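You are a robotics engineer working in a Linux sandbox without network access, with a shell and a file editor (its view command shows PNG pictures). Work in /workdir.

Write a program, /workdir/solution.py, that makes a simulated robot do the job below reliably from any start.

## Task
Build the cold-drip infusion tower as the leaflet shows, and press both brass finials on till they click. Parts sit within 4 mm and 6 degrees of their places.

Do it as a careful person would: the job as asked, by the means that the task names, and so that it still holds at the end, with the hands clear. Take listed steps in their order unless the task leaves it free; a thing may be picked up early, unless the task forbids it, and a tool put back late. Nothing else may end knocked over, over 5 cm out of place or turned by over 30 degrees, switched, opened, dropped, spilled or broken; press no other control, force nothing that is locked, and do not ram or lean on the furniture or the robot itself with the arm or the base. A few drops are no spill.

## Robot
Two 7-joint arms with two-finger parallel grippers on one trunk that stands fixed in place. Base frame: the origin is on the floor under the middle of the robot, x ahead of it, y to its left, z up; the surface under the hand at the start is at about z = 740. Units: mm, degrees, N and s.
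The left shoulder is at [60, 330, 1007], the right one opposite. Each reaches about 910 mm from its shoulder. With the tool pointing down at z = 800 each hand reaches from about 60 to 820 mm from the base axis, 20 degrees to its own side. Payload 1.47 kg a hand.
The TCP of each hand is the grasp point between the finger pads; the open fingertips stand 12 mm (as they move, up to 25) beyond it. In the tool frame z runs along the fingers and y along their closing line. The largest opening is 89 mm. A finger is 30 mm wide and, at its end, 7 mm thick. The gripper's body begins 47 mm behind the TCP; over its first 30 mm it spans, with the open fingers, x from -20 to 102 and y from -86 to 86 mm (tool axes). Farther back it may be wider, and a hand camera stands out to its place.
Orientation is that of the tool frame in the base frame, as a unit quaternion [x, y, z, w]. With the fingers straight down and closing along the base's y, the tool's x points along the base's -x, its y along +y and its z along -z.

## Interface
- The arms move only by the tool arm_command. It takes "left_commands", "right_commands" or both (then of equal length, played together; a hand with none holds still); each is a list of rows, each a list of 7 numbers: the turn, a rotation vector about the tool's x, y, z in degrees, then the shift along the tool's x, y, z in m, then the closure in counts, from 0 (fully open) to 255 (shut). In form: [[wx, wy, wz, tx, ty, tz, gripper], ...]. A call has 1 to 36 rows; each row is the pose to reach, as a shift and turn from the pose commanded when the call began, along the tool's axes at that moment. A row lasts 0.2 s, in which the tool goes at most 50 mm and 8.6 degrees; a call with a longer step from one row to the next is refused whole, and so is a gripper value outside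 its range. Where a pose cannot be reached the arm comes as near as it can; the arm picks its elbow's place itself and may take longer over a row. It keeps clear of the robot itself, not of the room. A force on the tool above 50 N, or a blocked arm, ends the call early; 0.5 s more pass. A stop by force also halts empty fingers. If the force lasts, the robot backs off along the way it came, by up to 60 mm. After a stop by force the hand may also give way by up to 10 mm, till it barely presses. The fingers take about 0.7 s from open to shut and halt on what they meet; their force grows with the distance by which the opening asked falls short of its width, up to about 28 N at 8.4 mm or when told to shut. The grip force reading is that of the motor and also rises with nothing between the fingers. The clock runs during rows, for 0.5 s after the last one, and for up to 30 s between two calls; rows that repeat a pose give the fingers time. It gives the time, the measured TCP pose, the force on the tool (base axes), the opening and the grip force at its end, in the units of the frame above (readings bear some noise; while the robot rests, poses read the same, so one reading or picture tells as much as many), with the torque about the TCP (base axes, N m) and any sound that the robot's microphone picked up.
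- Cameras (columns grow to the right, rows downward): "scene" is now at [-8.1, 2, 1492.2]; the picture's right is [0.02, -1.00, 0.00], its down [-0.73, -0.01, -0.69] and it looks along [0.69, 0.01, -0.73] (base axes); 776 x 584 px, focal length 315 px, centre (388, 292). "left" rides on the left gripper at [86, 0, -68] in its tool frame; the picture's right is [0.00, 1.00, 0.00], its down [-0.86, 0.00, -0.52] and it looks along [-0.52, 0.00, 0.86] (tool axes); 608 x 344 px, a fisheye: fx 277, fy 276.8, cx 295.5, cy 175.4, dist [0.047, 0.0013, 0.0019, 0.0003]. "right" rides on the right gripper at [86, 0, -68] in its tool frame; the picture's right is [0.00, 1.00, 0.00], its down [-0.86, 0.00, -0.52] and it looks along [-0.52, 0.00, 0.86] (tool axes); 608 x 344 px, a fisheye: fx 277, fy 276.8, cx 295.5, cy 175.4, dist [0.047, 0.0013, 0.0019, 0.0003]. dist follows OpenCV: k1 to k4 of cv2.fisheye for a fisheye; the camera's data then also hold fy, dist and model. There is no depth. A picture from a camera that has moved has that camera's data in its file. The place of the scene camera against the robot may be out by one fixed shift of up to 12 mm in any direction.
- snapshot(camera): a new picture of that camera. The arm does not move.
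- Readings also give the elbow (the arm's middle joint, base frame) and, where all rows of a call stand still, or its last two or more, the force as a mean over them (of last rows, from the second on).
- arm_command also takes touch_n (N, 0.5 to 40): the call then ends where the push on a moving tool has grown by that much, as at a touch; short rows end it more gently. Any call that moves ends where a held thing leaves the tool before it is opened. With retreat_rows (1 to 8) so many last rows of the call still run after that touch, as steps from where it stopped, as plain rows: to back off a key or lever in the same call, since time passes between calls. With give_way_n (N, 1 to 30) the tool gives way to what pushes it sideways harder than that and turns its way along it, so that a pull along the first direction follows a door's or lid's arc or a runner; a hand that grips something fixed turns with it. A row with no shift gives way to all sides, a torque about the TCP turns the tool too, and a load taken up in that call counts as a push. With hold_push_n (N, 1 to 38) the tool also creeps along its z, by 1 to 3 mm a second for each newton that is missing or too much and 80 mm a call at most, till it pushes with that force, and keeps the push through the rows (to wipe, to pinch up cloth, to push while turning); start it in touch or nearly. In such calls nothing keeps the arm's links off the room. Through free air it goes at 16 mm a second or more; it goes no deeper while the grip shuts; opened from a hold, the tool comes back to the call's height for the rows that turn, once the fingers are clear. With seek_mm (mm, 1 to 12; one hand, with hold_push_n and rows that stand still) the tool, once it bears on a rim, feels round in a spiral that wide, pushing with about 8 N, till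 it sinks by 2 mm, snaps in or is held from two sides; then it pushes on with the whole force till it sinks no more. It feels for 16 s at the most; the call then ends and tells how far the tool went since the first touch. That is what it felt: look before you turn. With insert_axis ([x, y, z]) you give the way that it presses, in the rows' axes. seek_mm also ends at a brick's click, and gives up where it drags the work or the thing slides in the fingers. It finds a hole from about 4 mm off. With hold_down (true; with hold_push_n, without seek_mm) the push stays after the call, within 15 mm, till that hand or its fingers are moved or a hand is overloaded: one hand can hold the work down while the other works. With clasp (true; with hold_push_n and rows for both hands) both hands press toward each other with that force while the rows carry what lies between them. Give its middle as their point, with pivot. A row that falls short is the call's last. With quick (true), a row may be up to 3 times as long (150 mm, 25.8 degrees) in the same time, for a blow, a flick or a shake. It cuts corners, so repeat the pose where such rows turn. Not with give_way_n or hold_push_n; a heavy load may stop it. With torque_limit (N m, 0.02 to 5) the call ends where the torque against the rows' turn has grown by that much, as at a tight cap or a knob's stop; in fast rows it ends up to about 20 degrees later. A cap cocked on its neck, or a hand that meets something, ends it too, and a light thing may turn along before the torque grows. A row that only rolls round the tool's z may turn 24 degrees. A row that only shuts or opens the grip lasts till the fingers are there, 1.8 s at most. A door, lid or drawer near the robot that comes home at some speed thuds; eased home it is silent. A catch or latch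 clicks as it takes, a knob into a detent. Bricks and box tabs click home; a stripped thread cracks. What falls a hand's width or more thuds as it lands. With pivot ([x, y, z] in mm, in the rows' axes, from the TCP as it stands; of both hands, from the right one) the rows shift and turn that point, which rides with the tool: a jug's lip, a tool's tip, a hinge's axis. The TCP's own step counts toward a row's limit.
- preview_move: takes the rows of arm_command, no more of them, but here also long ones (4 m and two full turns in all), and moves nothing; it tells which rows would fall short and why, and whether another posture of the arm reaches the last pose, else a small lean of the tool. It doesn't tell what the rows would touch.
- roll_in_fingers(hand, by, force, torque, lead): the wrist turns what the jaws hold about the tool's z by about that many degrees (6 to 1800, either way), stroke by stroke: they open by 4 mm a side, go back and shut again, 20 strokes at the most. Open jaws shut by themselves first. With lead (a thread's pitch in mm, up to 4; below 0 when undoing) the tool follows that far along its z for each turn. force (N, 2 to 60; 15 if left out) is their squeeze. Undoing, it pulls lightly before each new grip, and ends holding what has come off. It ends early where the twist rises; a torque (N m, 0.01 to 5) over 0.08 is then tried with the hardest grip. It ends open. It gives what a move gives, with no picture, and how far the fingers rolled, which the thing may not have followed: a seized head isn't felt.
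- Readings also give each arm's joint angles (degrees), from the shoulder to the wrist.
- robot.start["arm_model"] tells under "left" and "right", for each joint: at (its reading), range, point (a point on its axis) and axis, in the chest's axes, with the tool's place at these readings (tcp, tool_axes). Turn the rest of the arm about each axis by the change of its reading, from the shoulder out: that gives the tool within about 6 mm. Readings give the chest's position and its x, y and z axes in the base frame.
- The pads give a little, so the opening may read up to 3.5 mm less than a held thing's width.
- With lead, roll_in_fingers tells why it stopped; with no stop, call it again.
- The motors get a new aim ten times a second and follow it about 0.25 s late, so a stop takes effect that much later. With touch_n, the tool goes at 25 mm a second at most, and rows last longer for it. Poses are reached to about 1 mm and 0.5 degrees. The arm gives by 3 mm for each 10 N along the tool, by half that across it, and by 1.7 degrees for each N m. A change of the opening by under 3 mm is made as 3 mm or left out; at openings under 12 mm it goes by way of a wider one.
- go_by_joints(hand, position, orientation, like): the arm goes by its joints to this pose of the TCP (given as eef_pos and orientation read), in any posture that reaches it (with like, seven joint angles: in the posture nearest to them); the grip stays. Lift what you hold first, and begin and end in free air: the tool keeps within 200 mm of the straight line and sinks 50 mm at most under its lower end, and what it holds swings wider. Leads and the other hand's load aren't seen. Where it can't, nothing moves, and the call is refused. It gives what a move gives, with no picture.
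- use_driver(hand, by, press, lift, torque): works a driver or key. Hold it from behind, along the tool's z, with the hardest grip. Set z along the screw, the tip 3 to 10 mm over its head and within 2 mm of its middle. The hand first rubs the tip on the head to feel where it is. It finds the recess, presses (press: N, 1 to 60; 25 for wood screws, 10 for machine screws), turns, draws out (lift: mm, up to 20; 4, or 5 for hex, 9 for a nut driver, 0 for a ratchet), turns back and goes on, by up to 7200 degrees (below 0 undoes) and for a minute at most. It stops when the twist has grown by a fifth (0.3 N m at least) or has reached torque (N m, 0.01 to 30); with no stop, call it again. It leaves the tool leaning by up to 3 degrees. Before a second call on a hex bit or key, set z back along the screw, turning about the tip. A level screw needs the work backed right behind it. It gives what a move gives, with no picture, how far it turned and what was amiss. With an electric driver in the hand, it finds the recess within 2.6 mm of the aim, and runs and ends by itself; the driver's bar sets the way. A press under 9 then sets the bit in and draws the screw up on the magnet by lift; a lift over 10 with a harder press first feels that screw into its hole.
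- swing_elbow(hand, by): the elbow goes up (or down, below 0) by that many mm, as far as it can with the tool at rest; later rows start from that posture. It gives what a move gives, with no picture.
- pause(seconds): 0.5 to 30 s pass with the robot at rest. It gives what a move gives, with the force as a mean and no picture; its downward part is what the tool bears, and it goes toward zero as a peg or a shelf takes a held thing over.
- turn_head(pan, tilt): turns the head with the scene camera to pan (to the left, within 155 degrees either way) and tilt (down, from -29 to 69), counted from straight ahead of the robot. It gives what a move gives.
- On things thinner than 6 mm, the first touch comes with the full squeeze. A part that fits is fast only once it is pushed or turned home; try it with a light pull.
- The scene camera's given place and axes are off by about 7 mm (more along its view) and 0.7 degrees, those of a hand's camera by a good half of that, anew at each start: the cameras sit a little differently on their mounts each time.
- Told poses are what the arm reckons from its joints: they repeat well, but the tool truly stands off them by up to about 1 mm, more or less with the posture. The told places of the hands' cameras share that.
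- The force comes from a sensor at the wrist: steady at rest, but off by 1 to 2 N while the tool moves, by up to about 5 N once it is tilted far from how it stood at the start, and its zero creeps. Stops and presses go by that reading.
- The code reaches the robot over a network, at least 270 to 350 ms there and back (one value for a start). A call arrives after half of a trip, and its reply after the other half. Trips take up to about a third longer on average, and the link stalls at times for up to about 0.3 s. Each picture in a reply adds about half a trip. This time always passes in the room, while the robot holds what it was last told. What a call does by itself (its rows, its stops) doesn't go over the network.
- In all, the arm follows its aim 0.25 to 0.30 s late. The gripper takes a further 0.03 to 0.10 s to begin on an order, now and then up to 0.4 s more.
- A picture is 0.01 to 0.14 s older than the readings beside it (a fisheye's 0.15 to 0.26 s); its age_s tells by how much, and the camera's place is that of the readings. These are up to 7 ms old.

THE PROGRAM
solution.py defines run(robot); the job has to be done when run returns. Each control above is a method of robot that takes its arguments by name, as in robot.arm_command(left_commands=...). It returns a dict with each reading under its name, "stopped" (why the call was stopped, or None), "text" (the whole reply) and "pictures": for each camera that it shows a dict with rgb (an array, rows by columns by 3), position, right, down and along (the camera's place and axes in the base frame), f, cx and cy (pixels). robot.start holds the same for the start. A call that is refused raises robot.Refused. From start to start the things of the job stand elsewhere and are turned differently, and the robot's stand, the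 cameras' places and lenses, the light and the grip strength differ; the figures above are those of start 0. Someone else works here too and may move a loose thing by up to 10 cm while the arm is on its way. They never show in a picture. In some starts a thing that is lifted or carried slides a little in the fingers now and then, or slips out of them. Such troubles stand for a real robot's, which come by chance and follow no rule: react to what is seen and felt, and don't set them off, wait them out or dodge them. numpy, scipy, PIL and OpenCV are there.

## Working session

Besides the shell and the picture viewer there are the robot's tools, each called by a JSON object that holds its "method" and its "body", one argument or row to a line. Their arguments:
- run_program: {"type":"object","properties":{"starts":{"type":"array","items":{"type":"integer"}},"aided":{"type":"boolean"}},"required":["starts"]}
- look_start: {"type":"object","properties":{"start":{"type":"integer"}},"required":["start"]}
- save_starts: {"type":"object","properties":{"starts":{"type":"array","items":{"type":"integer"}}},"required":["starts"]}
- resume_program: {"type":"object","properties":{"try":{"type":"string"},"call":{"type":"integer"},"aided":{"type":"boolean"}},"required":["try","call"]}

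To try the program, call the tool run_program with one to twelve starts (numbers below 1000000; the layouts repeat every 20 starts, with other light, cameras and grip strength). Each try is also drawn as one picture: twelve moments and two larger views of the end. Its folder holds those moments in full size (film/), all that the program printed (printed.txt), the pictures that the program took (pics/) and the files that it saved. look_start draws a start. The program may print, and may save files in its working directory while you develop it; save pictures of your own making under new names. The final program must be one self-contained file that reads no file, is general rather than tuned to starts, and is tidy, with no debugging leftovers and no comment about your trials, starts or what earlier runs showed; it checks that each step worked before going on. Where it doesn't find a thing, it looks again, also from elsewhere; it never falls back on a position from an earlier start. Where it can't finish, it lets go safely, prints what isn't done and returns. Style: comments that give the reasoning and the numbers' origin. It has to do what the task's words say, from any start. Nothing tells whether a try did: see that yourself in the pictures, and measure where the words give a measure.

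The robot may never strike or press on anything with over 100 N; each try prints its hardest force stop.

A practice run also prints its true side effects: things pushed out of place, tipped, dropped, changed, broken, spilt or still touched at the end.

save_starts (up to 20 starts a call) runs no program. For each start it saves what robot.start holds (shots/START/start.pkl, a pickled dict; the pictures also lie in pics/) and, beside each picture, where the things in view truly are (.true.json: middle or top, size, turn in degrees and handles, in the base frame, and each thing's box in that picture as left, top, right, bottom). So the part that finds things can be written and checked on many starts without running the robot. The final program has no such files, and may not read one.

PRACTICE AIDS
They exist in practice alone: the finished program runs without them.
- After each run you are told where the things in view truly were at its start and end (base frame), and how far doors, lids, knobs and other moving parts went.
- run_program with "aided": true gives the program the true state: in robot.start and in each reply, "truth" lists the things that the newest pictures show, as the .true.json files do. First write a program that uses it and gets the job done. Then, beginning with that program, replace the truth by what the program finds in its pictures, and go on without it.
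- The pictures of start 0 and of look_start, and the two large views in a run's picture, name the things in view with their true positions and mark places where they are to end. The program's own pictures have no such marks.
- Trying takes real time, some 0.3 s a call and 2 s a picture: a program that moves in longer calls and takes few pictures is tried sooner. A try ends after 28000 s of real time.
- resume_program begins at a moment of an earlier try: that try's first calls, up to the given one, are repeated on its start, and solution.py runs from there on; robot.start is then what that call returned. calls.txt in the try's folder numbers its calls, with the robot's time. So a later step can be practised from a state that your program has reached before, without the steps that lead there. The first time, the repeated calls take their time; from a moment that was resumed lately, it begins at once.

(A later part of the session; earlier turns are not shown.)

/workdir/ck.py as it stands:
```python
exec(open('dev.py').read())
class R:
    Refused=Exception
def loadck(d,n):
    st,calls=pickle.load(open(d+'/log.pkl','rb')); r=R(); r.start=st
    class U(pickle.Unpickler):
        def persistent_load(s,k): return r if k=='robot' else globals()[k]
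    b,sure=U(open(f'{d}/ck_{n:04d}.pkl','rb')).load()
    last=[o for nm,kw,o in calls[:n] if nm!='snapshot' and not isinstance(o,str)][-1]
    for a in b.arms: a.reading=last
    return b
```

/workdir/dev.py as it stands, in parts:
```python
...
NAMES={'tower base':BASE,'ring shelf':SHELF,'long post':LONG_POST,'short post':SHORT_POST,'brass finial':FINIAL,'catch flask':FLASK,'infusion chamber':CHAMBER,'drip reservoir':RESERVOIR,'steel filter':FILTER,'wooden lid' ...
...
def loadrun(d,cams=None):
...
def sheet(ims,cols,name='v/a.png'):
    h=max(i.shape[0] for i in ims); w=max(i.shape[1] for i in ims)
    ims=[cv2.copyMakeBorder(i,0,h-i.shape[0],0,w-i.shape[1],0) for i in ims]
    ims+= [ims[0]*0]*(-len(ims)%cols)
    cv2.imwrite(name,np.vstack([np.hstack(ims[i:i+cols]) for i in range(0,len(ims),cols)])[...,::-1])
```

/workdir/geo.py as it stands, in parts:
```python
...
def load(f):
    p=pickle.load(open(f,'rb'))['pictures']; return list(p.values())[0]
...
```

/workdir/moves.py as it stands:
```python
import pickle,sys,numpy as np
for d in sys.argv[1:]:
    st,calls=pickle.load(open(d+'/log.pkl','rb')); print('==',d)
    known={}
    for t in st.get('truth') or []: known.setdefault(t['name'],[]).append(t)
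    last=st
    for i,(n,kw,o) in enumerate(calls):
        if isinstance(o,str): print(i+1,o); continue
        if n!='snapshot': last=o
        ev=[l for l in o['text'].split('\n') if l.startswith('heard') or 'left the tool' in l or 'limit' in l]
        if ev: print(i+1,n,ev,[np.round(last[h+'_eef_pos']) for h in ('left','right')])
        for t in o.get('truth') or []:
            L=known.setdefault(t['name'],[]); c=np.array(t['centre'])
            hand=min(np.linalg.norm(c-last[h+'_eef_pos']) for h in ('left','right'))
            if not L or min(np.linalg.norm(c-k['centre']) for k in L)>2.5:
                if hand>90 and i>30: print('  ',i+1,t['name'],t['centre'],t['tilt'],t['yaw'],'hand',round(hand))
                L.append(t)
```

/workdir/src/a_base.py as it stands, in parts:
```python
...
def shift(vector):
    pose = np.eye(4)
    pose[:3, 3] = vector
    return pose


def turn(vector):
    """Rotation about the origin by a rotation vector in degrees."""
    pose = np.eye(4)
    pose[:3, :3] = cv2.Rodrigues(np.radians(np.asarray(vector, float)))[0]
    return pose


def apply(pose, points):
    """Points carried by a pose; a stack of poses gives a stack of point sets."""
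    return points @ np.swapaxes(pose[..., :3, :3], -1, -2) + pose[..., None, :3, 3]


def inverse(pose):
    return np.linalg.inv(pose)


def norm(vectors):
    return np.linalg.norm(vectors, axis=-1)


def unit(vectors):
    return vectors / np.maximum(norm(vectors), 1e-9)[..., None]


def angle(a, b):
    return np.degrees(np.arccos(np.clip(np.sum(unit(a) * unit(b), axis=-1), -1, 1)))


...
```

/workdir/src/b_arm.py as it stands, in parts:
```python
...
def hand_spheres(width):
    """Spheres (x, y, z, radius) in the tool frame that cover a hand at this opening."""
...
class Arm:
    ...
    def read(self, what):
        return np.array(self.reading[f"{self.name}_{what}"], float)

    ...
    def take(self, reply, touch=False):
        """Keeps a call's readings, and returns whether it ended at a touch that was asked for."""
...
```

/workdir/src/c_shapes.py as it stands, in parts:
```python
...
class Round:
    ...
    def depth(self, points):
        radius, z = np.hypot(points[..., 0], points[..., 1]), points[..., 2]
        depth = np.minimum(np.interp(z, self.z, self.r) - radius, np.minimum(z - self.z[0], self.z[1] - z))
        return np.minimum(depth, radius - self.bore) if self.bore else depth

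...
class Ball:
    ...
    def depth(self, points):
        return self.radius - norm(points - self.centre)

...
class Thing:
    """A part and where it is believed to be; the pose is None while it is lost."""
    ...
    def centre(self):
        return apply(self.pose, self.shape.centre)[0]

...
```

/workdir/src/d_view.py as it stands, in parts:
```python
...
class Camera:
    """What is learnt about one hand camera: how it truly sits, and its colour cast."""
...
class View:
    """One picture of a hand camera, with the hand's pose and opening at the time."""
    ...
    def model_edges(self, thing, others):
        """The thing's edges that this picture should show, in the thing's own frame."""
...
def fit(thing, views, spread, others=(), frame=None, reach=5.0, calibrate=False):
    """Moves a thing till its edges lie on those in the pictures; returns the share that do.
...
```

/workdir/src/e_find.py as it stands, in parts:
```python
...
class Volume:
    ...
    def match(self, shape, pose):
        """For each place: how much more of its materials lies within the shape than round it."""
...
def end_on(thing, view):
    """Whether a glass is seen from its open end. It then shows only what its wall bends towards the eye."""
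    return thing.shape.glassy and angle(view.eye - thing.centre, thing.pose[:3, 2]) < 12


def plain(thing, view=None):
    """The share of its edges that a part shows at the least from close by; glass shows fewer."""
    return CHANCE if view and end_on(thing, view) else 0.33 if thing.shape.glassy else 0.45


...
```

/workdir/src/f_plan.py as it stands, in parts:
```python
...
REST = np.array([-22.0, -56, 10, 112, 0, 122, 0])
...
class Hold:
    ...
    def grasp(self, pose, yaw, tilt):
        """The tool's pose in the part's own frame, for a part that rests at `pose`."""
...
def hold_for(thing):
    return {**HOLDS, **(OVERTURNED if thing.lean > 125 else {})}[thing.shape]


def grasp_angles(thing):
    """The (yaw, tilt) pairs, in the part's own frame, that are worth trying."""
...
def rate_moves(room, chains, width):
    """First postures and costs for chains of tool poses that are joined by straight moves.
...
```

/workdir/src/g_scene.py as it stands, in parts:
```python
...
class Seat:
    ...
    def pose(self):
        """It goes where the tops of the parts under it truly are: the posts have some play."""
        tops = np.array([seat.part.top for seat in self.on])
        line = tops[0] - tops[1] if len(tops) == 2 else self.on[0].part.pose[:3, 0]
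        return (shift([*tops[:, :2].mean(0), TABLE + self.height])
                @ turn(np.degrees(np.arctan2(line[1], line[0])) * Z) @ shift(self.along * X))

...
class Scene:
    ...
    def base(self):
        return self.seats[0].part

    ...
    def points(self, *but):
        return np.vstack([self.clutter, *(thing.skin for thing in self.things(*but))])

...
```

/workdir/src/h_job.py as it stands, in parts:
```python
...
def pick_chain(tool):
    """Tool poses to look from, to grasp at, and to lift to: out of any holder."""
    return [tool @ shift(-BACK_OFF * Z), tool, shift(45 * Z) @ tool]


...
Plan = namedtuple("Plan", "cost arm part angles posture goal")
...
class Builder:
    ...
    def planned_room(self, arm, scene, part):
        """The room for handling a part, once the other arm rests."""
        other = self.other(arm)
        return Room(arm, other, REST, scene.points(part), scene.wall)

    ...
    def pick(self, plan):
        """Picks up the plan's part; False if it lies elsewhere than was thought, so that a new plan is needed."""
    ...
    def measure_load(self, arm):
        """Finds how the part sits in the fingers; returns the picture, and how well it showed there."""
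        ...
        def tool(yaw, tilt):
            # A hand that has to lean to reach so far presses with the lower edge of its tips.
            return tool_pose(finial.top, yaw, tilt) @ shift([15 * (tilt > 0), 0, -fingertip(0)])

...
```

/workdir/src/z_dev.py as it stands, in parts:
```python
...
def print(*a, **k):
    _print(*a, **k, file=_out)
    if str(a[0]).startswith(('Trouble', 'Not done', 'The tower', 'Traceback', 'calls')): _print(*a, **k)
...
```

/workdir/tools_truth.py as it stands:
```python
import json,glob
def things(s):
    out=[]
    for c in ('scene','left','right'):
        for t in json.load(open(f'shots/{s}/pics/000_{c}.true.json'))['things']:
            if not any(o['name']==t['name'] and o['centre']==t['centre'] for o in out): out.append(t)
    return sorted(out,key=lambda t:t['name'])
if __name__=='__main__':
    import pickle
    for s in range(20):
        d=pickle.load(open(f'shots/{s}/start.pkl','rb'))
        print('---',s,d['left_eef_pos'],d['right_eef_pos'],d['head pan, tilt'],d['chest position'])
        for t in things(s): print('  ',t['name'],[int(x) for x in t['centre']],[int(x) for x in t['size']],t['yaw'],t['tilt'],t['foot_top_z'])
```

```bash
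cd /workdir && cat t19.py | head -50; for d in runs/02[4578]_start* runs/03[01]_start*; do python3 moves.py $d 2>/dev/null | grep -v -e snap -e sign -e bottle -e leaflet -e REFUSED -e tasting -e rack -e holder| head -5 | cut -c1-110; done | awk '/^==/{h=$0;next}{if(h){print h;h=""}print}' | head -170
```

```text
import sys
src=open('dev.py').read()
exec(src)
if 'under' in sys.argv: exec(open('src/h_job.py').read().replace('tilt < -45','tilt < -125'))
class Fake:
    def __init__(s,n): s.start=pickle.load(open(f'shots/{n}/start.pkl','rb'))
from tools_truth import things as TH
def setup(n):
    b=Builder(Fake(n)); S=b.scene; TT=truth(n); S.seats[0].part=[t for t in TT if t.shape is BASE][0]; S.loose=[t for t in TT if t.shape is not BASE]; S.wall=max(494,max(t.skin[:,1].max() for t in TT)+50)
    C=[]
    for t in TH(n):
        if t['name']=='infusion tower leaflet':
            g=np.mgrid[-210:211:10,-140:141:10].reshape(2,-1).T; C.append(apply(shift(t['centre'])@turn(t['yaw']*Z),np.column_stack([g[:,0],g[:,1]*.42,g[:,1]*.95])))
    if C: S.clutter=np.vstack(C)
    return b,S
if __name__=='__main__':
  for n in [int(a) for a in sys.argv[1:] if a.isdigit()] or range(20):
    b,S=setup(n); t0=time.time(); out=[]
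    for seat in S.seats[1:10]:
        parts=[p for p in S.loose if p.shape is seat.shape]
        p=parts[0] if parts else Thing(seat.shape)
        if parts: S.loose.remove(p)
        p.pose=seat.pose; seat.part=p
    for p in [p for p in S.loose if p.shape is FINIAL]:
        for seat in S.seats[10:12]:
            c,a,_,an,po,_=b.best_plan(S,seat,[p]); out.append(f'{a.name[0]}{c:4.0f}/{an[1]:4.0f}')
        out.append('|')
    print(n,round(time.time()-t0),' '.join(out),flush=True)
== runs/024_start89
   215 short post [541.0, -49.0, 948.0] 0 -128.0 hand 159
== runs/024_start90
   124 ring shelf [261.0, 268.0, 746.0] 0 115.0 hand 97
169 go_by_joints ['heard: thud', 'stopped (right hand): the held thing left the tool; the commanded pose is no
   169 steel filter [578.0, -159.0, 790.0] 32 -97.0 hand 253
   170 steel filter [595.0, -263.0, 755.0] 101 24.0 hand 299
== runs/024_start91
   122 steel filter [444.0, -43.0, 783.0] 0 -84.0 hand 97
== runs/024_start96
   121 ring shelf [411.0, 386.0, 746.0] 0 -86.0 hand 106
   122 ring shelf [399.0, 393.0, 746.0] 0 -86.0 hand 530
== runs/025_start103
278 go_by_joints ['heard: thud', 'stopped (right hand): the held thing left the tool; the commanded pose is no
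   278 drip reservoir [760.0, -119.0, 770.0] 84 -161.0 hand 228
   279 drip reservoir [741.0, -122.0, 771.0] 97 4.0 hand 286
== runs/025_start105
   50 brass finial [602.0, -42.0, 751.0] 89 -28.0 hand 100
   51 brass finial [616.0, 3.0, 751.0] 89 -25.0 hand 723
   229 short post [483.0, -89.0, 948.0] 0 -147.0 hand 158
== runs/025_start116
   98 long post [436.0, -44.0, 832.0] 0 -66.0 hand 116
   284 drip reservoir [517.0, -33.0, 784.0] 180 65.0 hand 123
== runs/025_start135
   310 short post [591.0, 11.0, 948.0] 2 -62.0 hand 153
   310 ring shelf [586.0, -53.0, 894.0] 1 -94.0 hand 146
   310 steel filter [586.0, -53.0, 889.0] 1 -93.0 hand 150
   310 brass finial [593.0, 10.0, 1001.0] 2 41.0 hand 135
== runs/027_start143
   279 wooden lid [469.0, -171.0, 753.0] 0 114.0 hand 112
== runs/027_start146
162 arm_command ['heard: thud, thud'] [array([590., -52., 969.]), array([ 178., -331., 1224.])]
   162 short post [772.0, -87.0, 751.0] 89 -133.0 hand 286
   162 steel filter [593.0, 10.0, 889.0] 0 -170.0 hand 101
   163 short post [755.0, -106.0, 751.0] 89 49.0 hand 278
== runs/027_start150
76 go_by_joints ['stopped (left hand): the held thing left the tool; the commanded pose is now the measured on
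== runs/027_start152
   70 brass finial [577.0, -71.0, 751.0] 89 -145.0 hand 117
== runs/027_start153
60 arm_command ['stopped in row 5 (right hand): the held thing left the tool; the commanded pose is now the me
== runs/027_start156
258 arm_command ['stopped in row 12 (left hand): the force on the tool passed its limit at 50 N (the readings 
== runs/027_start158
   102 ring shelf [534.0, 66.0, 746.0] 0 -30.0 hand 105
== runs/028_start164
136 arm_command ['heard: crash, thud, thud'] [array([ 178.,  332., 1224.]), array([ 178., -332., 1223.])]
   136 infusion chamber [-10084.0, 4233.0, -60009.0] 69 -98.0 hand 62209
   136 steel filter [132.0, 391.0, 15.0] 100 1.0 hand 1211
   137 steel filter [41.0, 326.0, 14.0] 101 -34.0 hand 1217
== runs/028_start165
   261 brass finial [485.0, 40.0, 1001.0] 1 73.0 hand 142
== runs/028_start167
   146 infusion chamber [687.0, -41.0, 876.0] 0 -73.0 hand 112
== runs/028_start170
   249 brass finial [437.0, 79.0, 1001.0] 1 -41.0 hand 279
== runs/028_start176
   122 ring shelf [404.0, 406.0, 746.0] 0 -79.0 hand 98
== runs/028_start177
   219 brass finial [446.0, -255.0, 751.0] 89 -178.0 hand 91
   220 brass finial [439.0, -212.0, 751.0] 89 -175.0 hand 121
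== runs/030_start183
39 arm_command ['stopped in row 6 (left hand): the held thing left the tool; the commanded pose is now the mea
   124 long post [681.0, 260.0, 837.0] 0 -91.0 hand 96
169 arm_command ['stopped in row 6 (right hand): the held thing left the tool; the commanded pose is now the m
== runs/030_start184
   55 long post [640.0, 418.0, 835.0] 0 -105.0 hand 98
== runs/030_start186
   170 steel filter [594.0, 12.0, 889.0] 0 -173.0 hand 100
== runs/030_start194
   253 drip reservoir [460.0, -144.0, 793.0] 134 136.0 hand 98
   254 drip reservoir [446.0, -128.0, 790.0] 163 133.0 hand 111
   255 drip reservoir [472.0, -151.0, 784.0] 180 139.0 hand 217
== runs/031_start200
   270 wooden lid [557.0, -365.0, 753.0] 0 81.0 hand 92
== runs/031_start207
174 go_by_joints ['heard: thud', 'stopped (left hand): the held thing left the tool; the commanded pose is now
   174 ring shelf [650.0, 308.0, 746.0] 0 43.0 hand 249
== runs/031_start210
   66 brass finial [563.0, 96.0, 751.0] 89 173.0 hand 126
== runs/031_start213
   294 wooden lid [548.0, -420.0, 753.0] 0 154.0 hand 100
== runs/031_start216
   249 short post [310.0, -37.0, 947.0] 1 -82.0 hand 94
== runs/031_start218
   49 brass finial [724.0, -93.0, 752.0] 97 114.0 hand 94
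   50 brass finial [722.0, -83.0, 751.0] 89 151.0 hand 99
   166 long post [630.0, -124.0, 833.0] 6 -138.0 hand 167
   166 ring shelf [570.0, -121.0, 895.0] 2 -8.0 hand 118
```

```bash
cd /workdir && cat > t68.py <<'E'
import re,glob,collections,numpy as np
R=collections.defaultdict(list)
for d in sorted(glob.glob('runs/02[78]_start*')+glob.glob('runs/03[01]_start*')):
    part=None; k=0
    for l in open(d+'/dev.txt'):
        m=re.match(r'PICK (.*?) (left|right) (\S+) \[\s*(\S+)\s+(\S+?)\s*\].*call (\d+)',l)
        if m: part=m[1]; tilt=float(m[5]); call=m[6]; k=0
        m=re.match(r'   held (\S+) \[(.*?)\] before err\[(.*?)\] lean (\S+)/(\S+) .*after err\[(.*?)\] lean (\S+)/(\d+)',l)
        if m:
            e=np.linalg.norm(np.array(m[6].split(),float)); R[part].append((float(m[1]),e,abs(float(m[7])-float(m[8])),d[5:],call,k,tilt)); k+=1
for p,a in R.items():
    s=np.array([x[0] for x in a if x[1]<3.5]); print(p,len(a),'good shares pct 0,2,10,50',np.percentile(s,[0,2,10,50]).round(2))
    for x in a:
        if x[1]>=3.5 or x[2]>5: print('    ',x[0],round(x[1],1),round(x[2],1),*x[3:])
E
python3 t68.py
```

```text
catch flask 99 good shares pct 0,2,10,50 [0.49 0.52 0.55 0.65]
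long post 201 good shares pct 0,2,10,50 [0.54 0.65 0.74 0.8 ]
ring shelf 201 good shares pct 0,2,10,50 [0.47 0.66 0.68 0.73]
infusion chamber 96 good shares pct 0,2,10,50 [0.53 0.55 0.58 0.66]
steel filter 97 good shares pct 0,2,10,50 [0.29 0.52 0.61 0.77]
short post 198 good shares pct 0,2,10,50 [0.56 0.61 0.68 0.75]
     0.4 17.3 7.7 031_start218 154 0 20.0
     0.41 17.9 11.6 031_start218 154 1 20.0
     0.35 16.6 12.9 031_start218 154 2 20.0
     0.44 11.1 3.8 031_start218 154 3 20.0
     0.61 4.9 1.7 031_start218 154 4 20.0
finial 262 good shares pct 0,2,10,50 [0.42 0.59 0.68 0.85]
     0.43 1.6 18.5 027_start146 303 0 85.0
     0.64 4.9 14.1 027_start146 303 1 85.0
     0.52 4.2 18.1 027_start146 303 2 85.0
     0.42 1.4 16.8 027_start154 216 0 90.0
     0.7 1.7 13.2 027_start154 216 1 90.0
     0.83 3.6 0.5 028_start165 209 1 90.0
     0.62 7.2 8.2 028_start175 187 0 90.0
     0.84 3.5 1.7 030_start193 203 1 90.0
drip reservoir 94 good shares pct 0,2,10,50 [0.21 0.34 0.46 0.57]
     0.39 3.9 1.2 030_start194 306 0 60.0
wooden lid 92 good shares pct 0,2,10,50 [0.39 0.51 0.54 0.63]
```

```bash
cd /workdir && export OMP_NUM_THREADS=1 OPENBLAS_NUM_THREADS=1 && cat > t69.py <<'E'
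exec(open('ck.py').read())
d='runs/031_start218'
b=loadck(d,154); V,_=loadrun(d,b.cameras)
vs=[v for v in V if 157<v.n<176]
ims=[]
for v in vs:
    t=min([t for t in v.truth if t['name']=='short post'],key=lambda t:norm(np.array(t['centre'])-v.tool[:3,3]))
    print(v.n,apply(inverse(v.tool),np.array(t['centre'],float))[0],t['tilt'],t['yaw'],{k:t[k] for k in t if k not in('centre','tilt','yaw','name')})
    im=(255*(v.picture['rgb']/255.)**.6).astype('u1')[90:344,170:430]
    ims.append(cv2.resize(im,None,fx=1.8,fy=1.8,interpolation=cv2.INTER_CUBIC))
sheet(ims,4)
E
python3 -u t69.py; cat t24.py | head -60
```

```text
158 [-5.36 -0.93 80.78] 0 -90.0 {'size': [22.0, 22.0, 95.0], 'foot_top_z': [754.0, 849.0]}
160 [-6.27 -0.84 20.84] 0 -90.0 {'size': [22.0, 22.0, 95.0], 'foot_top_z': [754.0, 849.0]}
163 [-18.58  -1.02  34.08] 10 -91.0 {'size': [22.0, 22.0, 95.0], 'foot_top_z': [781.0, 879.0]}
165 [-18.94  -0.12  34.52] 12 -126.0 {'size': [22.0, 22.0, 95.0], 'foot_top_z': [919.0, 1018.0]}
168 [-18.13  -0.03  33.68] 14 -126.0 {'size': [22.0, 22.0, 95.0], 'foot_top_z': [910.0, 1009.0]}
171 [-17.96  -0.67  34.46] 13 -111.0 {'size': [22.0, 22.0, 95.0], 'foot_top_z': [920.0, 1019.0]}
173 [-17.4   -1.15  34.83] 4 -96.0 {'size': [22.0, 22.0, 95.0], 'foot_top_z': [928.0, 1025.0]}
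# benchmark of the in-hand measure: python3 t24.py [name] ; FILE env = extra code
exec(open('dev.py').read())
if os.environ.get('F'): exec(open(os.environ['F']).read())
import io,contextlib
D=pickle.load(open('v/held.pkl','rb'))
def mk(x):
    c=Camera(); c.correction=x[3]; c.cast=x[4]; v=View(x[2],c,x[5],x[6]); t=x[7]; sh=NAMES[t['name']]
    th=tthing(dict(t,tilt=max(t['tilt'],3.1)) if t['tilt']<30 else t)
    if not sh.flat:
        a=np.radians(t['tilt']); h=np.radians(t['yaw']-90); ax=np.array([np.sin(a)*np.cos(h),np.sin(a)*np.sin(h),np.cos(a)])
        if t['tilt']<30:
            if t['tilt']>2: return None
            ax=Z
        th=Thing(sh,shift(t['centre'])@upright_along(ax)@shift(-sh.centre))
    elif t['tilt']>1: return None
    return v,th
def bench(names,part=None):
  rng=np.random.default_rng(0)
  for name in names:
    E={'still':[],'slid':[],'slid0':[]}; L=[]
    for k,x in enumerate(D):
        if name not in x[7]['name'] or (part is not None and k%2!=part): continue
        m=mk(x)
        if not m: continue
        v,th=m; sh=th.shape; hp=apply(inverse(v.tool)@th.pose,HOLDS[sh].height*Z)[0]
        if abs(hp[1])>3 or (sh is SHORT_POST and angle(v.tool[:3,2],-Z)>60 and '57' in x[0] or sh is SHORT_POST and hp[2]<0): continue
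        Lc=inverse(v.tool)@th.pose; tilt=np.degrees(np.arctan2(Lc[0,2],-Lc[2,2]))
        pv=v.tool@shift(hp*[1,0,1]); down=(-Z@v.tool[:3,:3])*[1,0,1]
        for mode in ('still','slid'):
            d=rng.normal(size=6)*[0,1,0,.7,.3,.7]
            if mode=='slid':
                w=rng.choice([0,1,0,1,rng.random()]); d[3:]-=unit(w*Z+(1-w)*down)*rng.uniform(3,8); d[1]+=rng.choice([0,1,-1])*(rng.uniform(8,20) if sh is FINIAL else rng.uniform(2,6))
            p=Thing(sh,pv@twist(d)@inverse(pv)@th.pose); pads=pv@shift(d[3:]*[1,0,1])
            def err(p): 
                e=(p.pose-th.pose)[:3,3]; ax=th.pose[:3,2]; return norm(e-ax*(e@ax)),abs(e@ax),angle(p.pose[:3,2],ax)
            if mode=='slid': E['slid0'].append(err(p))
            with contextlib.redirect_stdout(io.StringIO()): s=find_slide(p,v,pads,Z)
            e=err(p); E[mode].append(e)
            if (e[0]>4 or e[2]>8 or e[1]>4) and (mode=='still' or os.environ.get('V')): L.append(f'{k}:{x[0][-2:]}/{mode[1]} t{tilt:.0f} {e[0]:.0f},{e[1]:.0f},{e[2]:.0f} s{s:.2f}')
    print(name,len(E['still']))
    for m,e in E.items():
        e=np.array(e); print(f'  {m:6s} across med {np.median(e[:,0]):.1f} p90 {np.percentile(e[:,0],90):.1f} >3:{(e[:,0]>3).mean():.2f} >5:{(e[:,0]>5).mean():.2f} | along med {np.median(e[:,1]):.1f} >4:{(e[:,1]>4).mean():.2f} | tilt med {np.median(e[:,2]):.1f} >6:{(e[:,2]>6).mean():.2f}')
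    print('   ',' | '.join(L[:24]))
if __name__=='__main__': bench(sys.argv[1:] or ['finial','flask','long','short','shelf','chamber','filter','reservoir','lid'])
```

View /workdir/v/a.png

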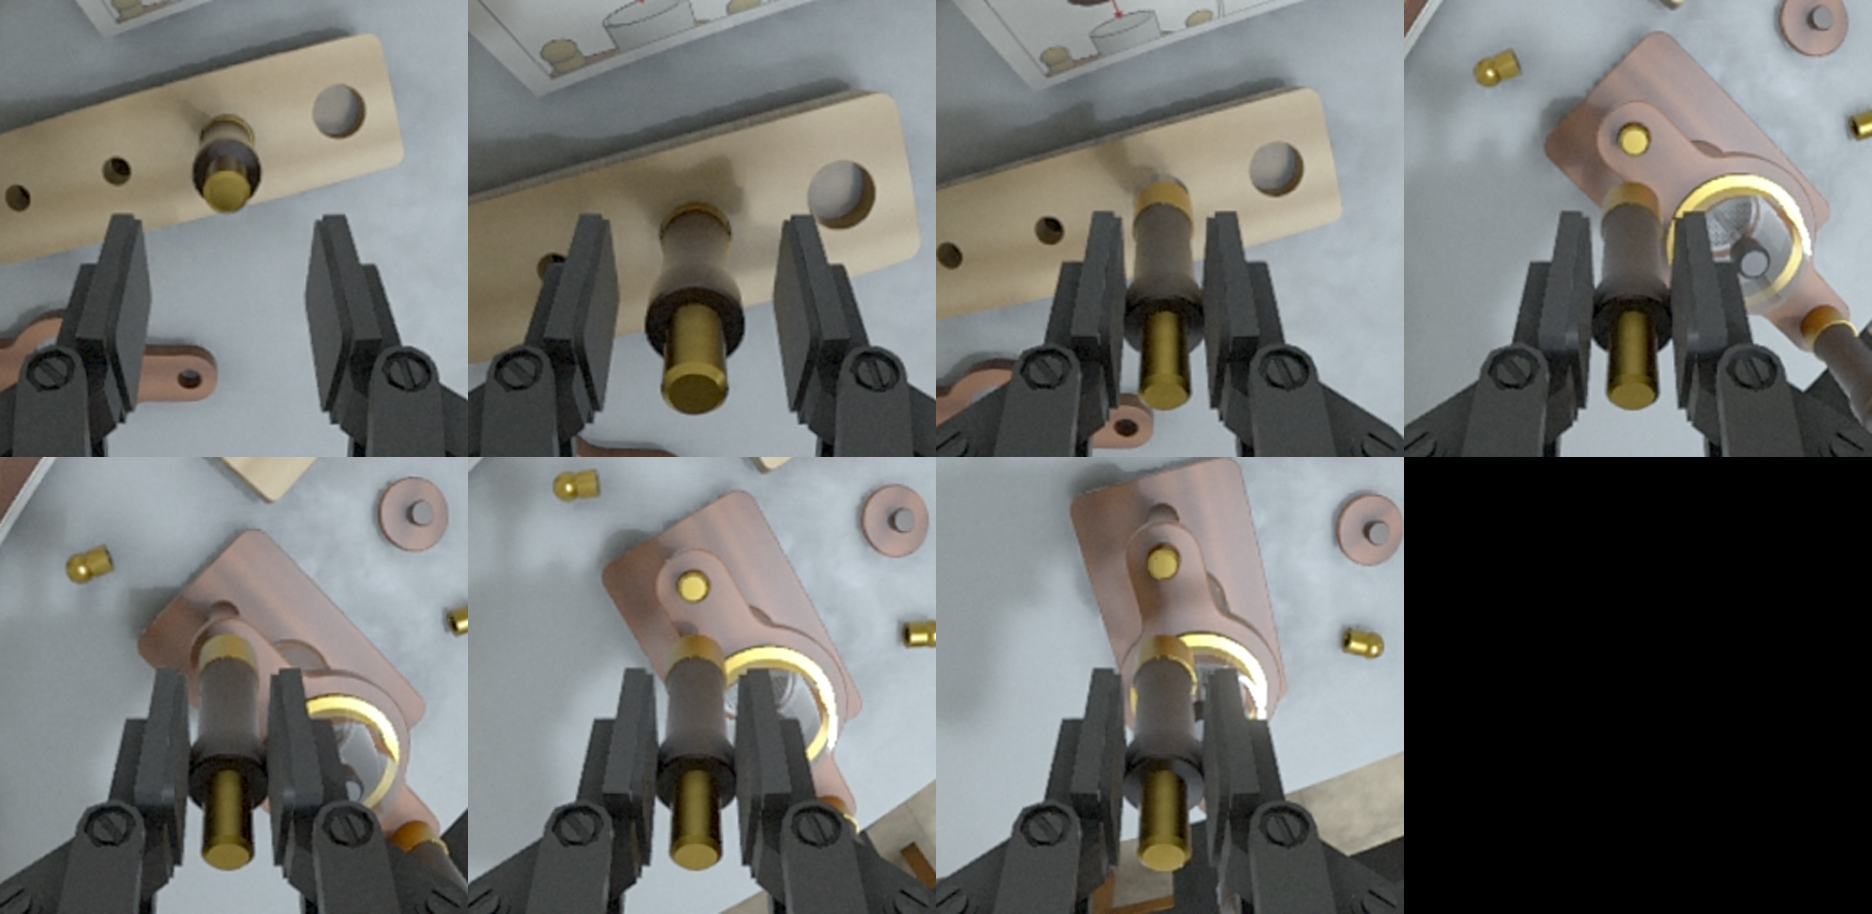

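```bash
cd /workdir && export OMP_NUM_THREADS=1 OPENBLAS_NUM_THREADS=1 && cat > t70.py <<'E'
# replays recorded runs from their checkpoints and stores the inputs of every find_slide
exec(open('ck.py').read())
import io,contextlib
class End(Exception): pass
class Replay:
    class Refused(Exception): pass
    def __init__(s,d):
        s.start,s.calls=pickle.load(open(d+'/log.pkl','rb'))
        snaps=[i for i,c in enumerate(s.calls) if c[0]=='snapshot']
        s.files=dict(zip(snaps,sorted(glob.glob(d+'/pics/*.png'))[-len(snaps):])); s.i=0
    def __getattr__(s,name):
        if name.startswith('__'): raise AttributeError
        def call(**kw):
            if s.i>=s.stop: raise End
            n,k,o=s.calls[s.i]; s.i+=1
            if n!=name: raise End
            if isinstance(o,str): raise s.Refused(o)
            if n=='snapshot':
                h=k['camera']; o=dict(o,pictures={h:dict(o['pictures'][h],rgb=cv2.imread(s.files[s.i-1])[...,::-1].copy())}); s.truth=o.get('truth')
            return o
        return call
OUT=[]
old=find_slide
def find_slide(part,view,pads,pulled,play,bumped):
    name=[k for k,v in NAMES.items() if v is part.shape][0]
    c=[t for t in rp.truth if t['name']==name]
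    if c:
        t=min(c,key=lambda t:norm(part.centre-t['centre']))
        OUT.append(dict(d=d,n=rp.i,name=name,pose=part.pose,pic=view.picture,corr=view.camera.correction,tool=view.tool,width=W(),pads=pads,pulled=pulled,play=play,bumped=bumped,t=t))
    return old(part,view,pads,pulled,play,bumped)
def W(): return [a for a in b.arms if a.load][0].width
import re
Builder.travel=lambda self,arm,joints,pose=None: skip(self,arm)
Builder.rest=lambda self,arm: skip(self,arm) if abs(arm.joints-REST).max()>5 else None
def skip(self,arm):
    while rp.i<rp.stop and rp.calls[rp.i][0]=='go_by_joints' and rp.calls[rp.i][1]['hand']==arm.name:
        o=rp.calls[rp.i][2]; rp.i+=1
        if not isinstance(o,str): arm.take(o)
dirs=sorted(glob.glob('runs/02[78]_start*')+glob.glob('runs/03[01]_start*'))[int(sys.argv[1])::2]
for d in dirs:
    rp=Replay(d); ns=sorted(int(f[-8:-4]) for f in glob.glob(d+'/ck_*.pkl'))
    picks=[(m[0],m[1],(float(m[2]),float(m[3])),int(m[4])) for m in re.findall(r'PICK (.*?) (left|right) \S+ \[\s*(\S+)\s+(\S+?)\s*\].*call (\d+)',open(d+'/dev.txt').read())]
    for name,hand,angles,n in picks:
        if n not in ns: continue
        b=loadck(d,n); b.robot=rp
        for a in b.arms: a.robot=rp
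        rp.i=n; rp.stop=min([k for k in ns if k>n]+[len(rp.calls)])
        arm=b.arms[hand=='right']
        tcp=next((np.array(c[2][hand+'_eef_pos']) for c,nx in zip(rp.calls[n:],rp.calls[n+1:]) if nx[0]=='snapshot' and not isinstance(c[2],str)),None)
        parts=[p for p in b.scene.loose if p.shape.name==name and p.pose is not None]
        if not parts or tcp is None: continue
        part=min(parts,key=lambda p:norm(p.centre-tcp)); seat=next(s for s in b.scene.seats if s.pending)
        try:
            with contextlib.redirect_stdout(io.StringIO()):
                if b.pick(Plan(0,arm,part,angles,arm.joints,seat)) and seat.shape is part.shape:
                    m=[c for c in rp.calls[rp.i:rp.stop]]
                    skip(b,arm); b.measure_load(arm)
        except (End,Trouble,KeyError,rp.Refused) as e: pass
    print(d,len(OUT),flush=True)
pickle.dump(OUT,open(f'v/slides{sys.argv[1]}.pkl','wb'))
E
(python3 -u t70.py 0 > o1.txt 2>&1 & python3 -u t70.py 1 > o2.txt 2>&1; wait); tail -n 3 o1.txt o2.txt
```

```text
==> o1.txt <==
runs/031_start212 531
runs/031_start215 555
runs/031_start217 580

==> o2.txt <==
runs/031_start213 526
runs/031_start216 552
runs/031_start218 570
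```

```bash
cd /workdir && export OMP_NUM_THREADS=1 OPENBLAS_NUM_THREADS=1 && cat > new_slide.py <<'E'
def find_slide2(part, view, pads, pulled, play, bumped):
    spread = np.array([0.5, 1.5, 1 if part.shape.flat else 0.3, 0.6, 0.5, 0.6])
    down, local = unit(-pads[2, :3] * [1, 0, 1]), inverse(pads) @ part.pose
    share = fit(part, [view], spread, frame=pads, reach=3)
    # Mostly it has not moved, so a rival has to win by more than the count's own scatter.
    scatter = 0.8 * np.sqrt(len(view.model_edges(part, [])[0]))
    best = view.evidence(part, 1) + scatter
    likely = [down, pulled] if angle(pulled, down) > 20 else [down]
    fan = [turn(aside * Y)[:3, :3] @ down for aside in range(-30, 31, 10)]
    for ways, loose in () if end_on(part, view) else ((likely, bumped), (fan, True)):
        rivals = [(Thing(part.shape, pads @ shift(far * way) @ turn(swing * Y) @ local), far * way, swing)
                  for way in ways for far in np.arange(-8 * bumped, play, 2) for swing in (range(-24, 25, 6) if loose else [0])]
        for rival, slide, swing in sorted(rivals, key=lambda rival: -view.evidence(rival[0], 2))[:4]:
            value = fit(rival, [view], spread * [1, 1 + loose, 1, 1.5, 1, 1.5], frame=pads @ shift(slide), reach=3)
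            evidence = view.evidence(rival, 1) - 0.2 * (norm(slide) + abs(swing) / 3)
            if evidence > best:
                best, share, part.pose = evidence, value, rival.pose
        if share > plain(part) + 0.1 or part.shape.glassy:
            break
        best += scatter/2
        STAGE.append(1)
    return share
E
cat > t71.py <<'E'
exec(open('dev.py').read()); exec(open('new_slide.py').read())
D=pickle.load(open(f'v/slides{sys.argv[1]}.pkl','rb'))
n2=0
for x in D:
    cam=Camera(); cam.correction=x['corr']; v=View(x['pic'],cam,x['tool'],x['width']); r=[]
    sh=NAMES[x['name']]
    p=Thing(sh,x['pose']); s0=fit(p,[v],[0.5, 1.5, 1 if sh.flat else 0.3, 0.6, 0.5, 0.6],frame=x['pads'],reach=3)
    e0=norm(Thing(sh,x['pose']).centre-x['t']['centre'])
    if s0>plain(p)+0.12 and e0<4: continue
    for f in (find_slide,find_slide2):
        STAGE=[]; p=Thing(sh,x['pose']); t0=time.time(); s=f(p,v,x['pads'],x['pulled'],x['play'],x['bumped'])
        r.append(f"s {s:.2f} err {norm(p.centre-x['t']['centre']):4.1f} lean {p.lean:5.1f}")
    print(x['d'][5:],x['n'],x['name'][:10].ljust(10),f"e0 {e0:4.1f} s0 {s0:.2f} true {x['t']['tilt']:3d} |",' | '.join(r),len(STAGE),f'{time.time()-t0:.1f}s',flush=True)
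E
(python3 -u t71.py 0 > o1.txt 2>&1 & python3 -u t71.py 1 > o2.txt 2>&1; wait); cat o1.txt o2.txt | sort -k3,3 -s
```

```text
027_start154 225 brass fini e0  1.8 s0 0.42 true  71 | s 0.42 err  1.4 lean  87.8 | s 0.83 err  1.7 lean  70.2 1 0.8s
027_start154 230 brass fini e0  2.1 s0 0.51 true  17 | s 0.70 err  1.7 lean   3.8 | s 0.70 err  1.7 lean   3.8 0 0.1s
028_start165 55 brass fini e0  2.2 s0 0.57 true  89 | s 0.57 err  2.2 lean  89.3 | s 0.57 err  2.2 lean  89.3 0 0.1s
028_start175 196 brass fini e0  3.5 s0 0.48 true  72 | s 0.62 err  7.2 lean  80.2 | s 0.62 err  7.2 lean  80.2 0 0.0s
027_start146 312 brass fini e0  2.2 s0 0.43 true  70 | s 0.43 err  1.7 lean  88.5 | s 0.90 err  2.5 lean  70.8 1 0.8s
027_start150 45 catch flas e0  5.0 s0 0.49 true   1 | s 0.77 err  1.0 lean   0.7 | s 0.77 err  1.0 lean   0.7 0 0.1s
027_start140 257 drip reser e0  0.8 s0 0.40 true   0 | s 0.40 err  0.4 lean   0.4 | s 0.40 err  0.4 lean   0.4 0 0.2s
031_start212 298 drip reser e0  1.2 s0 0.44 true   0 | s 0.44 err  1.0 lean   0.1 | s 0.44 err  1.0 lean   0.1 0 0.2s
027_start146 387 drip reser e0  6.8 s0 0.41 true   2 | s 0.59 err  0.8 lean   1.6 | s 0.59 err  0.8 lean   1.6 0 0.2s
027_start153 307 drip reser e0  1.4 s0 0.34 true   0 | s 0.34 err  1.7 lean   0.4 | s 0.34 err  1.7 lean   0.4 0 0.0s
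027_start153 310 drip reser e0  1.7 s0 0.35 true   1 | s 0.35 err  1.0 lean   1.9 | s 0.35 err  1.0 lean   1.9 0 0.0s
030_start183 359 drip reser e0  0.6 s0 0.32 true   0 | s 0.32 err  0.8 lean   0.9 | s 0.32 err  0.8 lean   0.9 0 0.0s
030_start183 362 drip reser e0  1.2 s0 0.34 true   1 | s 0.34 err  1.7 lean   0.1 | s 0.34 err  1.7 lean   0.1 0 0.0s
030_start194 318 drip reser e0  4.3 s0 0.39 true  77 | s 0.39 err  3.9 lean  75.8 | s 0.39 err  3.9 lean  75.8 0 0.0s
030_start184 56 long post  e0 43.6 s0 0.40 true   0 | s 0.88 err  1.3 lean   0.2 | s 0.88 err  1.3 lean   0.2 0 0.2s
030_start184 84 long post  e0 29.4 s0 0.57 true   1 | s 0.88 err  1.0 lean   0.8 | s 0.88 err  1.0 lean   0.8 0 0.2s
028_start167 75 long post  e0  0.7 s0 0.54 true   0 | s 0.54 err  0.8 lean   0.1 | s 0.54 err  0.8 lean   0.1 2 5.4s
030_start183 125 long post  e0 40.7 s0 0.42 true   0 | s 0.89 err  0.7 lean   0.5 | s 0.89 err  0.7 lean   0.5 0 0.2s
030_start186 73 long post  e0 33.8 s0 0.47 true   0 | s 0.87 err  1.3 lean   0.5 | s 0.87 err  1.3 lean   0.5 0 0.2s
030_start186 84 long post  e0 30.8 s0 0.52 true   0 | s 0.90 err  0.9 lean   0.3 | s 0.90 err  0.9 lean   0.3 0 0.2s
031_start218 63 long post  e0  5.6 s0 0.73 true   0 | s 0.83 err  1.0 lean   0.4 | s 0.83 err  1.0 lean   0.4 0 0.2s
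027_start152 208 ring shelf e0  7.7 s0 0.20 true   0 | s 0.75 err  0.9 lean   0.2 | s 0.75 err  0.9 lean   0.2 0 0.3s
028_start175 179 ring shelf e0  4.5 s0 0.73 true   0 | s 0.73 err  0.9 lean   0.3 | s 0.73 err  0.9 lean   0.3 0 0.2s
027_start155 96 ring shelf e0  1.7 s0 0.47 true   0 | s 0.47 err  1.4 lean   0.3 | s 0.47 err  1.4 lean   0.3 2 3.3s
027_start142 143 short post e0 30.5 s0 0.22 true   0 | s 0.74 err  1.5 lean   0.4 | s 0.74 err  1.5 lean   0.4 0 0.1s
027_start158 182 short post e0  2.0 s0 0.56 true   1 | s 0.56 err  0.8 lean   0.9 | s 0.56 err  0.8 lean   0.9 0 0.1s
028_start179 142 short post e0 40.4 s0 0.28 true   2 | s 0.74 err  0.8 lean   1.2 | s 0.74 err  0.8 lean   1.2 0 0.1s
031_start218 163 short post e0 18.2 s0 0.40 true  10 | s 0.40 err 17.3 lean   2.3 | s 0.72 err  1.2 lean  10.2 1 4.3s
031_start218 165 short post e0 17.8 s0 0.41 true  12 | s 0.41 err 17.9 lean   0.4 | s 0.67 err  2.7 lean  11.3 1 4.1s
028_start165 145 steel filt e0  0.7 s0 0.57 true   0 | s 0.57 err  1.0 lean   0.4 | s 0.57 err  1.0 lean   0.4 0 0.1s
028_start168 120 steel filt e0  0.9 s0 0.46 true   1 | s 0.46 err  0.8 lean   0.5 | s 0.46 err  0.8 lean   0.5 2 0.9s
027_start155 134 steel filt e0  1.3 s0 0.55 true   1 | s 0.55 err  1.3 lean   0.7 | s 0.55 err  1.3 lean   0.7 2 0.8s
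028_start176 199 steel filt e0  0.6 s0 0.52 true   0 | s 0.52 err  0.7 lean   0.3 | s 0.52 err  0.7 lean   0.3 2 0.9s
027_start152 301 wooden lid e0  1.1 s0 0.53 true   0 | s 0.53 err  2.1 lean   1.0 | s 0.53 err  2.1 lean   1.0 2 0.9s
027_start152 304 wooden lid e0  2.1 s0 0.51 true   1 | s 0.51 err  1.5 lean   0.4 | s 0.51 err  1.5 lean   0.4 2 0.9s
027_start154 284 wooden lid e0  1.0 s0 0.39 true   1 | s 0.39 err  1.3 lean   0.5 | s 0.39 err  1.3 lean   0.5 2 0.9s
028_start165 306 wooden lid e0  0.3 s0 0.57 true   0 | s 0.57 err  1.6 lean   0.6 | s 0.57 err  1.6 lean   0.6 0 0.1s
028_start165 309 wooden lid e0  2.0 s0 0.56 true   1 | s 0.56 err  2.4 lean   2.2 | s 0.56 err  2.4 lean   2.2 0 0.1s
028_start171 277 wooden lid e0  1.1 s0 0.54 true   1 | s 0.54 err  1.1 lean   1.4 | s 0.54 err  1.1 lean   1.4 2 0.9s
028_start175 290 wooden lid e0  1.0 s0 0.54 true   0 | s 0.54 err  1.3 lean   0.8 | s 0.54 err  1.3 lean   0.8 2 0.8s
030_start182 275 wooden lid e0  1.2 s0 0.52 true   0 | s 0.63 err  0.2 lean   0.8 | s 0.63 err  0.2 lean   0.8 0 0.1s
031_start212 314 wooden lid e0  0.9 s0 0.54 true   0 | s 0.54 err  1.0 lean   1.0 | s 0.54 err  1.0 lean   1.0 2 0.9s
028_start172 317 wooden lid e0  0.6 s0 0.51 true   0 | s 0.51 err  0.4 lean   0.6 | s 0.51 err  0.4 lean   0.6 2 0.9s
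028_start172 320 wooden lid e0  0.8 s0 0.57 true   1 | s 0.57 err  0.5 lean   1.8 | s 0.57 err  0.5 lean   1.8 0 0.1s
028_start176 340 wooden lid e0  1.7 s0 0.52 true   0 | s 0.62 err  0.5 lean   0.8 | s 0.62 err  0.5 lean   0.8 0 0.1s
030_start194 338 wooden lid e0  0.7 s0 0.54 true   1 | s 0.54 err  1.1 lean   0.2 | s 0.54 err  1.1 lean   0.2 2 0.8s
031_start206 273 wooden lid e0  1.8 s0 0.53 true   0 | s 0.53 err  1.4 lean   0.6 | s 0.53 err  1.4 lean   0.6 2 0.7s
031_start210 294 wooden lid e0  2.2 s0 0.56 true   1 | s 0.56 err  1.9 lean   0.3 | s 0.56 err  1.9 lean   0.3 0 0.1s
031_start216 309 wooden lid e0  1.7 s0 0.47 true   0 | s 0.58 err  0.7 lean   1.0 | s 0.58 err  0.7 lean   1.0 0 0.1s
```

```bash
cd /workdir && export OMP_NUM_THREADS=1 OPENBLAS_NUM_THREADS=1 && sed -i 's/share > plain(part) + 0.1 or/share > plain(part) + 0.2 or/' new_slide.py && sed -i 's/if s0>plain(p)+0.12 and e0<4: continue/if (s0>plain(p)+0.2 or sh.glassy) and e0<4: continue/; s/^    print(x/    if r[0]!=r[1]: print(x/' t71.py && (python3 -u t71.py 0 > o1.txt 2>&1 & python3 -u t71.py 1 > o2.txt 2>&1; wait); cat o1.txt o2.txt | sort -k3,3 -s
```

```text
027_start154 225 brass fini e0  1.8 s0 0.42 true  71 | s 0.42 err  1.4 lean  87.8 | s 0.83 err  1.7 lean  70.2 1 0.8s
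028_start175 196 brass fini e0  3.5 s0 0.48 true  72 | s 0.62 err  7.2 lean  80.2 | s 0.88 err  1.8 lean  71.1 1 0.8s
027_start146 312 brass fini e0  2.2 s0 0.43 true  70 | s 0.43 err  1.7 lean  88.5 | s 0.90 err  2.5 lean  70.8 1 0.8s
031_start218 163 short post e0 18.2 s0 0.40 true  10 | s 0.40 err 17.3 lean   2.3 | s 0.72 err  1.2 lean  10.2 1 4.4s
031_start218 165 short post e0 17.8 s0 0.41 true  12 | s 0.41 err 17.9 lean   0.4 | s 0.67 err  2.7 lean  11.3 1 4.9s
```

```bash
cd /workdir && export OMP_NUM_THREADS=1 OPENBLAS_NUM_THREADS=1 && cat > t72.py <<'E'
# how often has a part that is moved by up to 100 mm at its turn no grasp at all?
exec(open('ck.py').read())
import re,collections
rng=np.random.default_rng(int(sys.argv[1]))
def pick_cost(b,part,skews=(0,)):
    best=np.inf; hold=hold_for(part); sp=hand_spheres(hold.approach)
    for arm in b.arms:
        room=b.planned_room(arm,b.scene,part)
        for sk in skews:
            c=apply(part.pose,hold.height*Z)[0]
            q=Thing(part.shape,shift(c)@turn(sk*Z)@shift(-c)@part.pose)
            g=np.array([hold.grasp(q.pose,*a) for a in grasp_angles(q)])
            cost=rate_moves(room,np.array([pick_chain(q.pose@x) for x in g]),hold.approach)[1]
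            cost[(part.shape.depth(apply(g,sp[:,:3]))+sp[:,3]).max(1)>0]=np.inf
            best=min(best,cost.min())
    return best
seen=set(); R=collections.defaultdict(list); BAD=[]
if __name__=='__main__':
  for d in sorted(glob.glob('runs/03[01]_start*')+glob.glob('runs/02[78]_start*'))[::-1]:
    lay=int(d.split('start')[1])%20
    if lay in seen or lay%2!=int(sys.argv[1]): continue
    seen.add(lay)
    ns=sorted(int(f[-8:-4]) for f in glob.glob(d+'/ck_*.pkl'))
    for name,hand,n in re.findall(r'PICK (.*?) (left|right) .*call (\d+)',open(d+'/dev.txt').read()):
        if int(n) not in ns or name not in ('finial','drip reservoir','wooden lid','ring shelf','steel filter'): continue
        b=loadck(d,int(n)); seat=next(s for s in b.scene.seats if s.pending)
        parts=[p for p in b.scene.loose if p.shape.name==name and p.pose is not None]
        if not parts or seat.shape.name!=name: continue
        for k in range(14 if name=='finial' else 3):
            p=parts[k%len(parts)]; old=p.pose; c=p.centre
            for _ in range(50):
                p.pose=shift(c+rng.uniform(40,100)*turn(rng.uniform(0,360)*Z)[:3,0])@turn(rng.uniform(0,360)*Z*(name=='finial'))@shift(-c)@old
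                if cKDTree(b.scene.points(p)).query(p.skin)[0].min()>4: break
            c0=pick_cost(b,p); c1=pick_cost(b,p,(25,-25,45,-45)) if c0>200 and name=='finial' else c0
            R[name].append((c0,min(c0,c1)))
            if c0>400: print(lay,name,p.centre.round(),'base',b.scene.base.centre.round(),round(c0,0),round(c1,0),flush=True); BAD.append((d,int(n),name,k%len(parts),p.pose))
            p.pose=old
  for k,a in R.items(): a=np.array(a); print(k,len(a),'none',np.isinf(a).mean(0),'>400',(a>400).mean(0))
  pickle.dump(BAD,open(f'v/bad{sys.argv[1]}.pkl','wb'))
E
(timeout 560 python3 -u t72.py 0 > o3.txt 2>&1 & timeout 560 python3 -u t72.py 1 > o4.txt 2>&1; wait); cat o3.txt o4.txt
```

```text
Traceback (most recent call last):
  File "/workdir/t72.py", line 26, in <module>
    b=loadck(d,int(n)); seat=next(s for s in b.scene.seats if s.pending)
  File "<string>", line 5, in loadck
TypeError: 'collections.defaultdict' object is not callable
Traceback (most recent call last):
  File "/workdir/t72.py", line 26, in <module>
    b=loadck(d,int(n)); seat=next(s for s in b.scene.seats if s.pending)
  File "<string>", line 5, in loadck
TypeError: 'collections.defaultdict' object is not callable
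```

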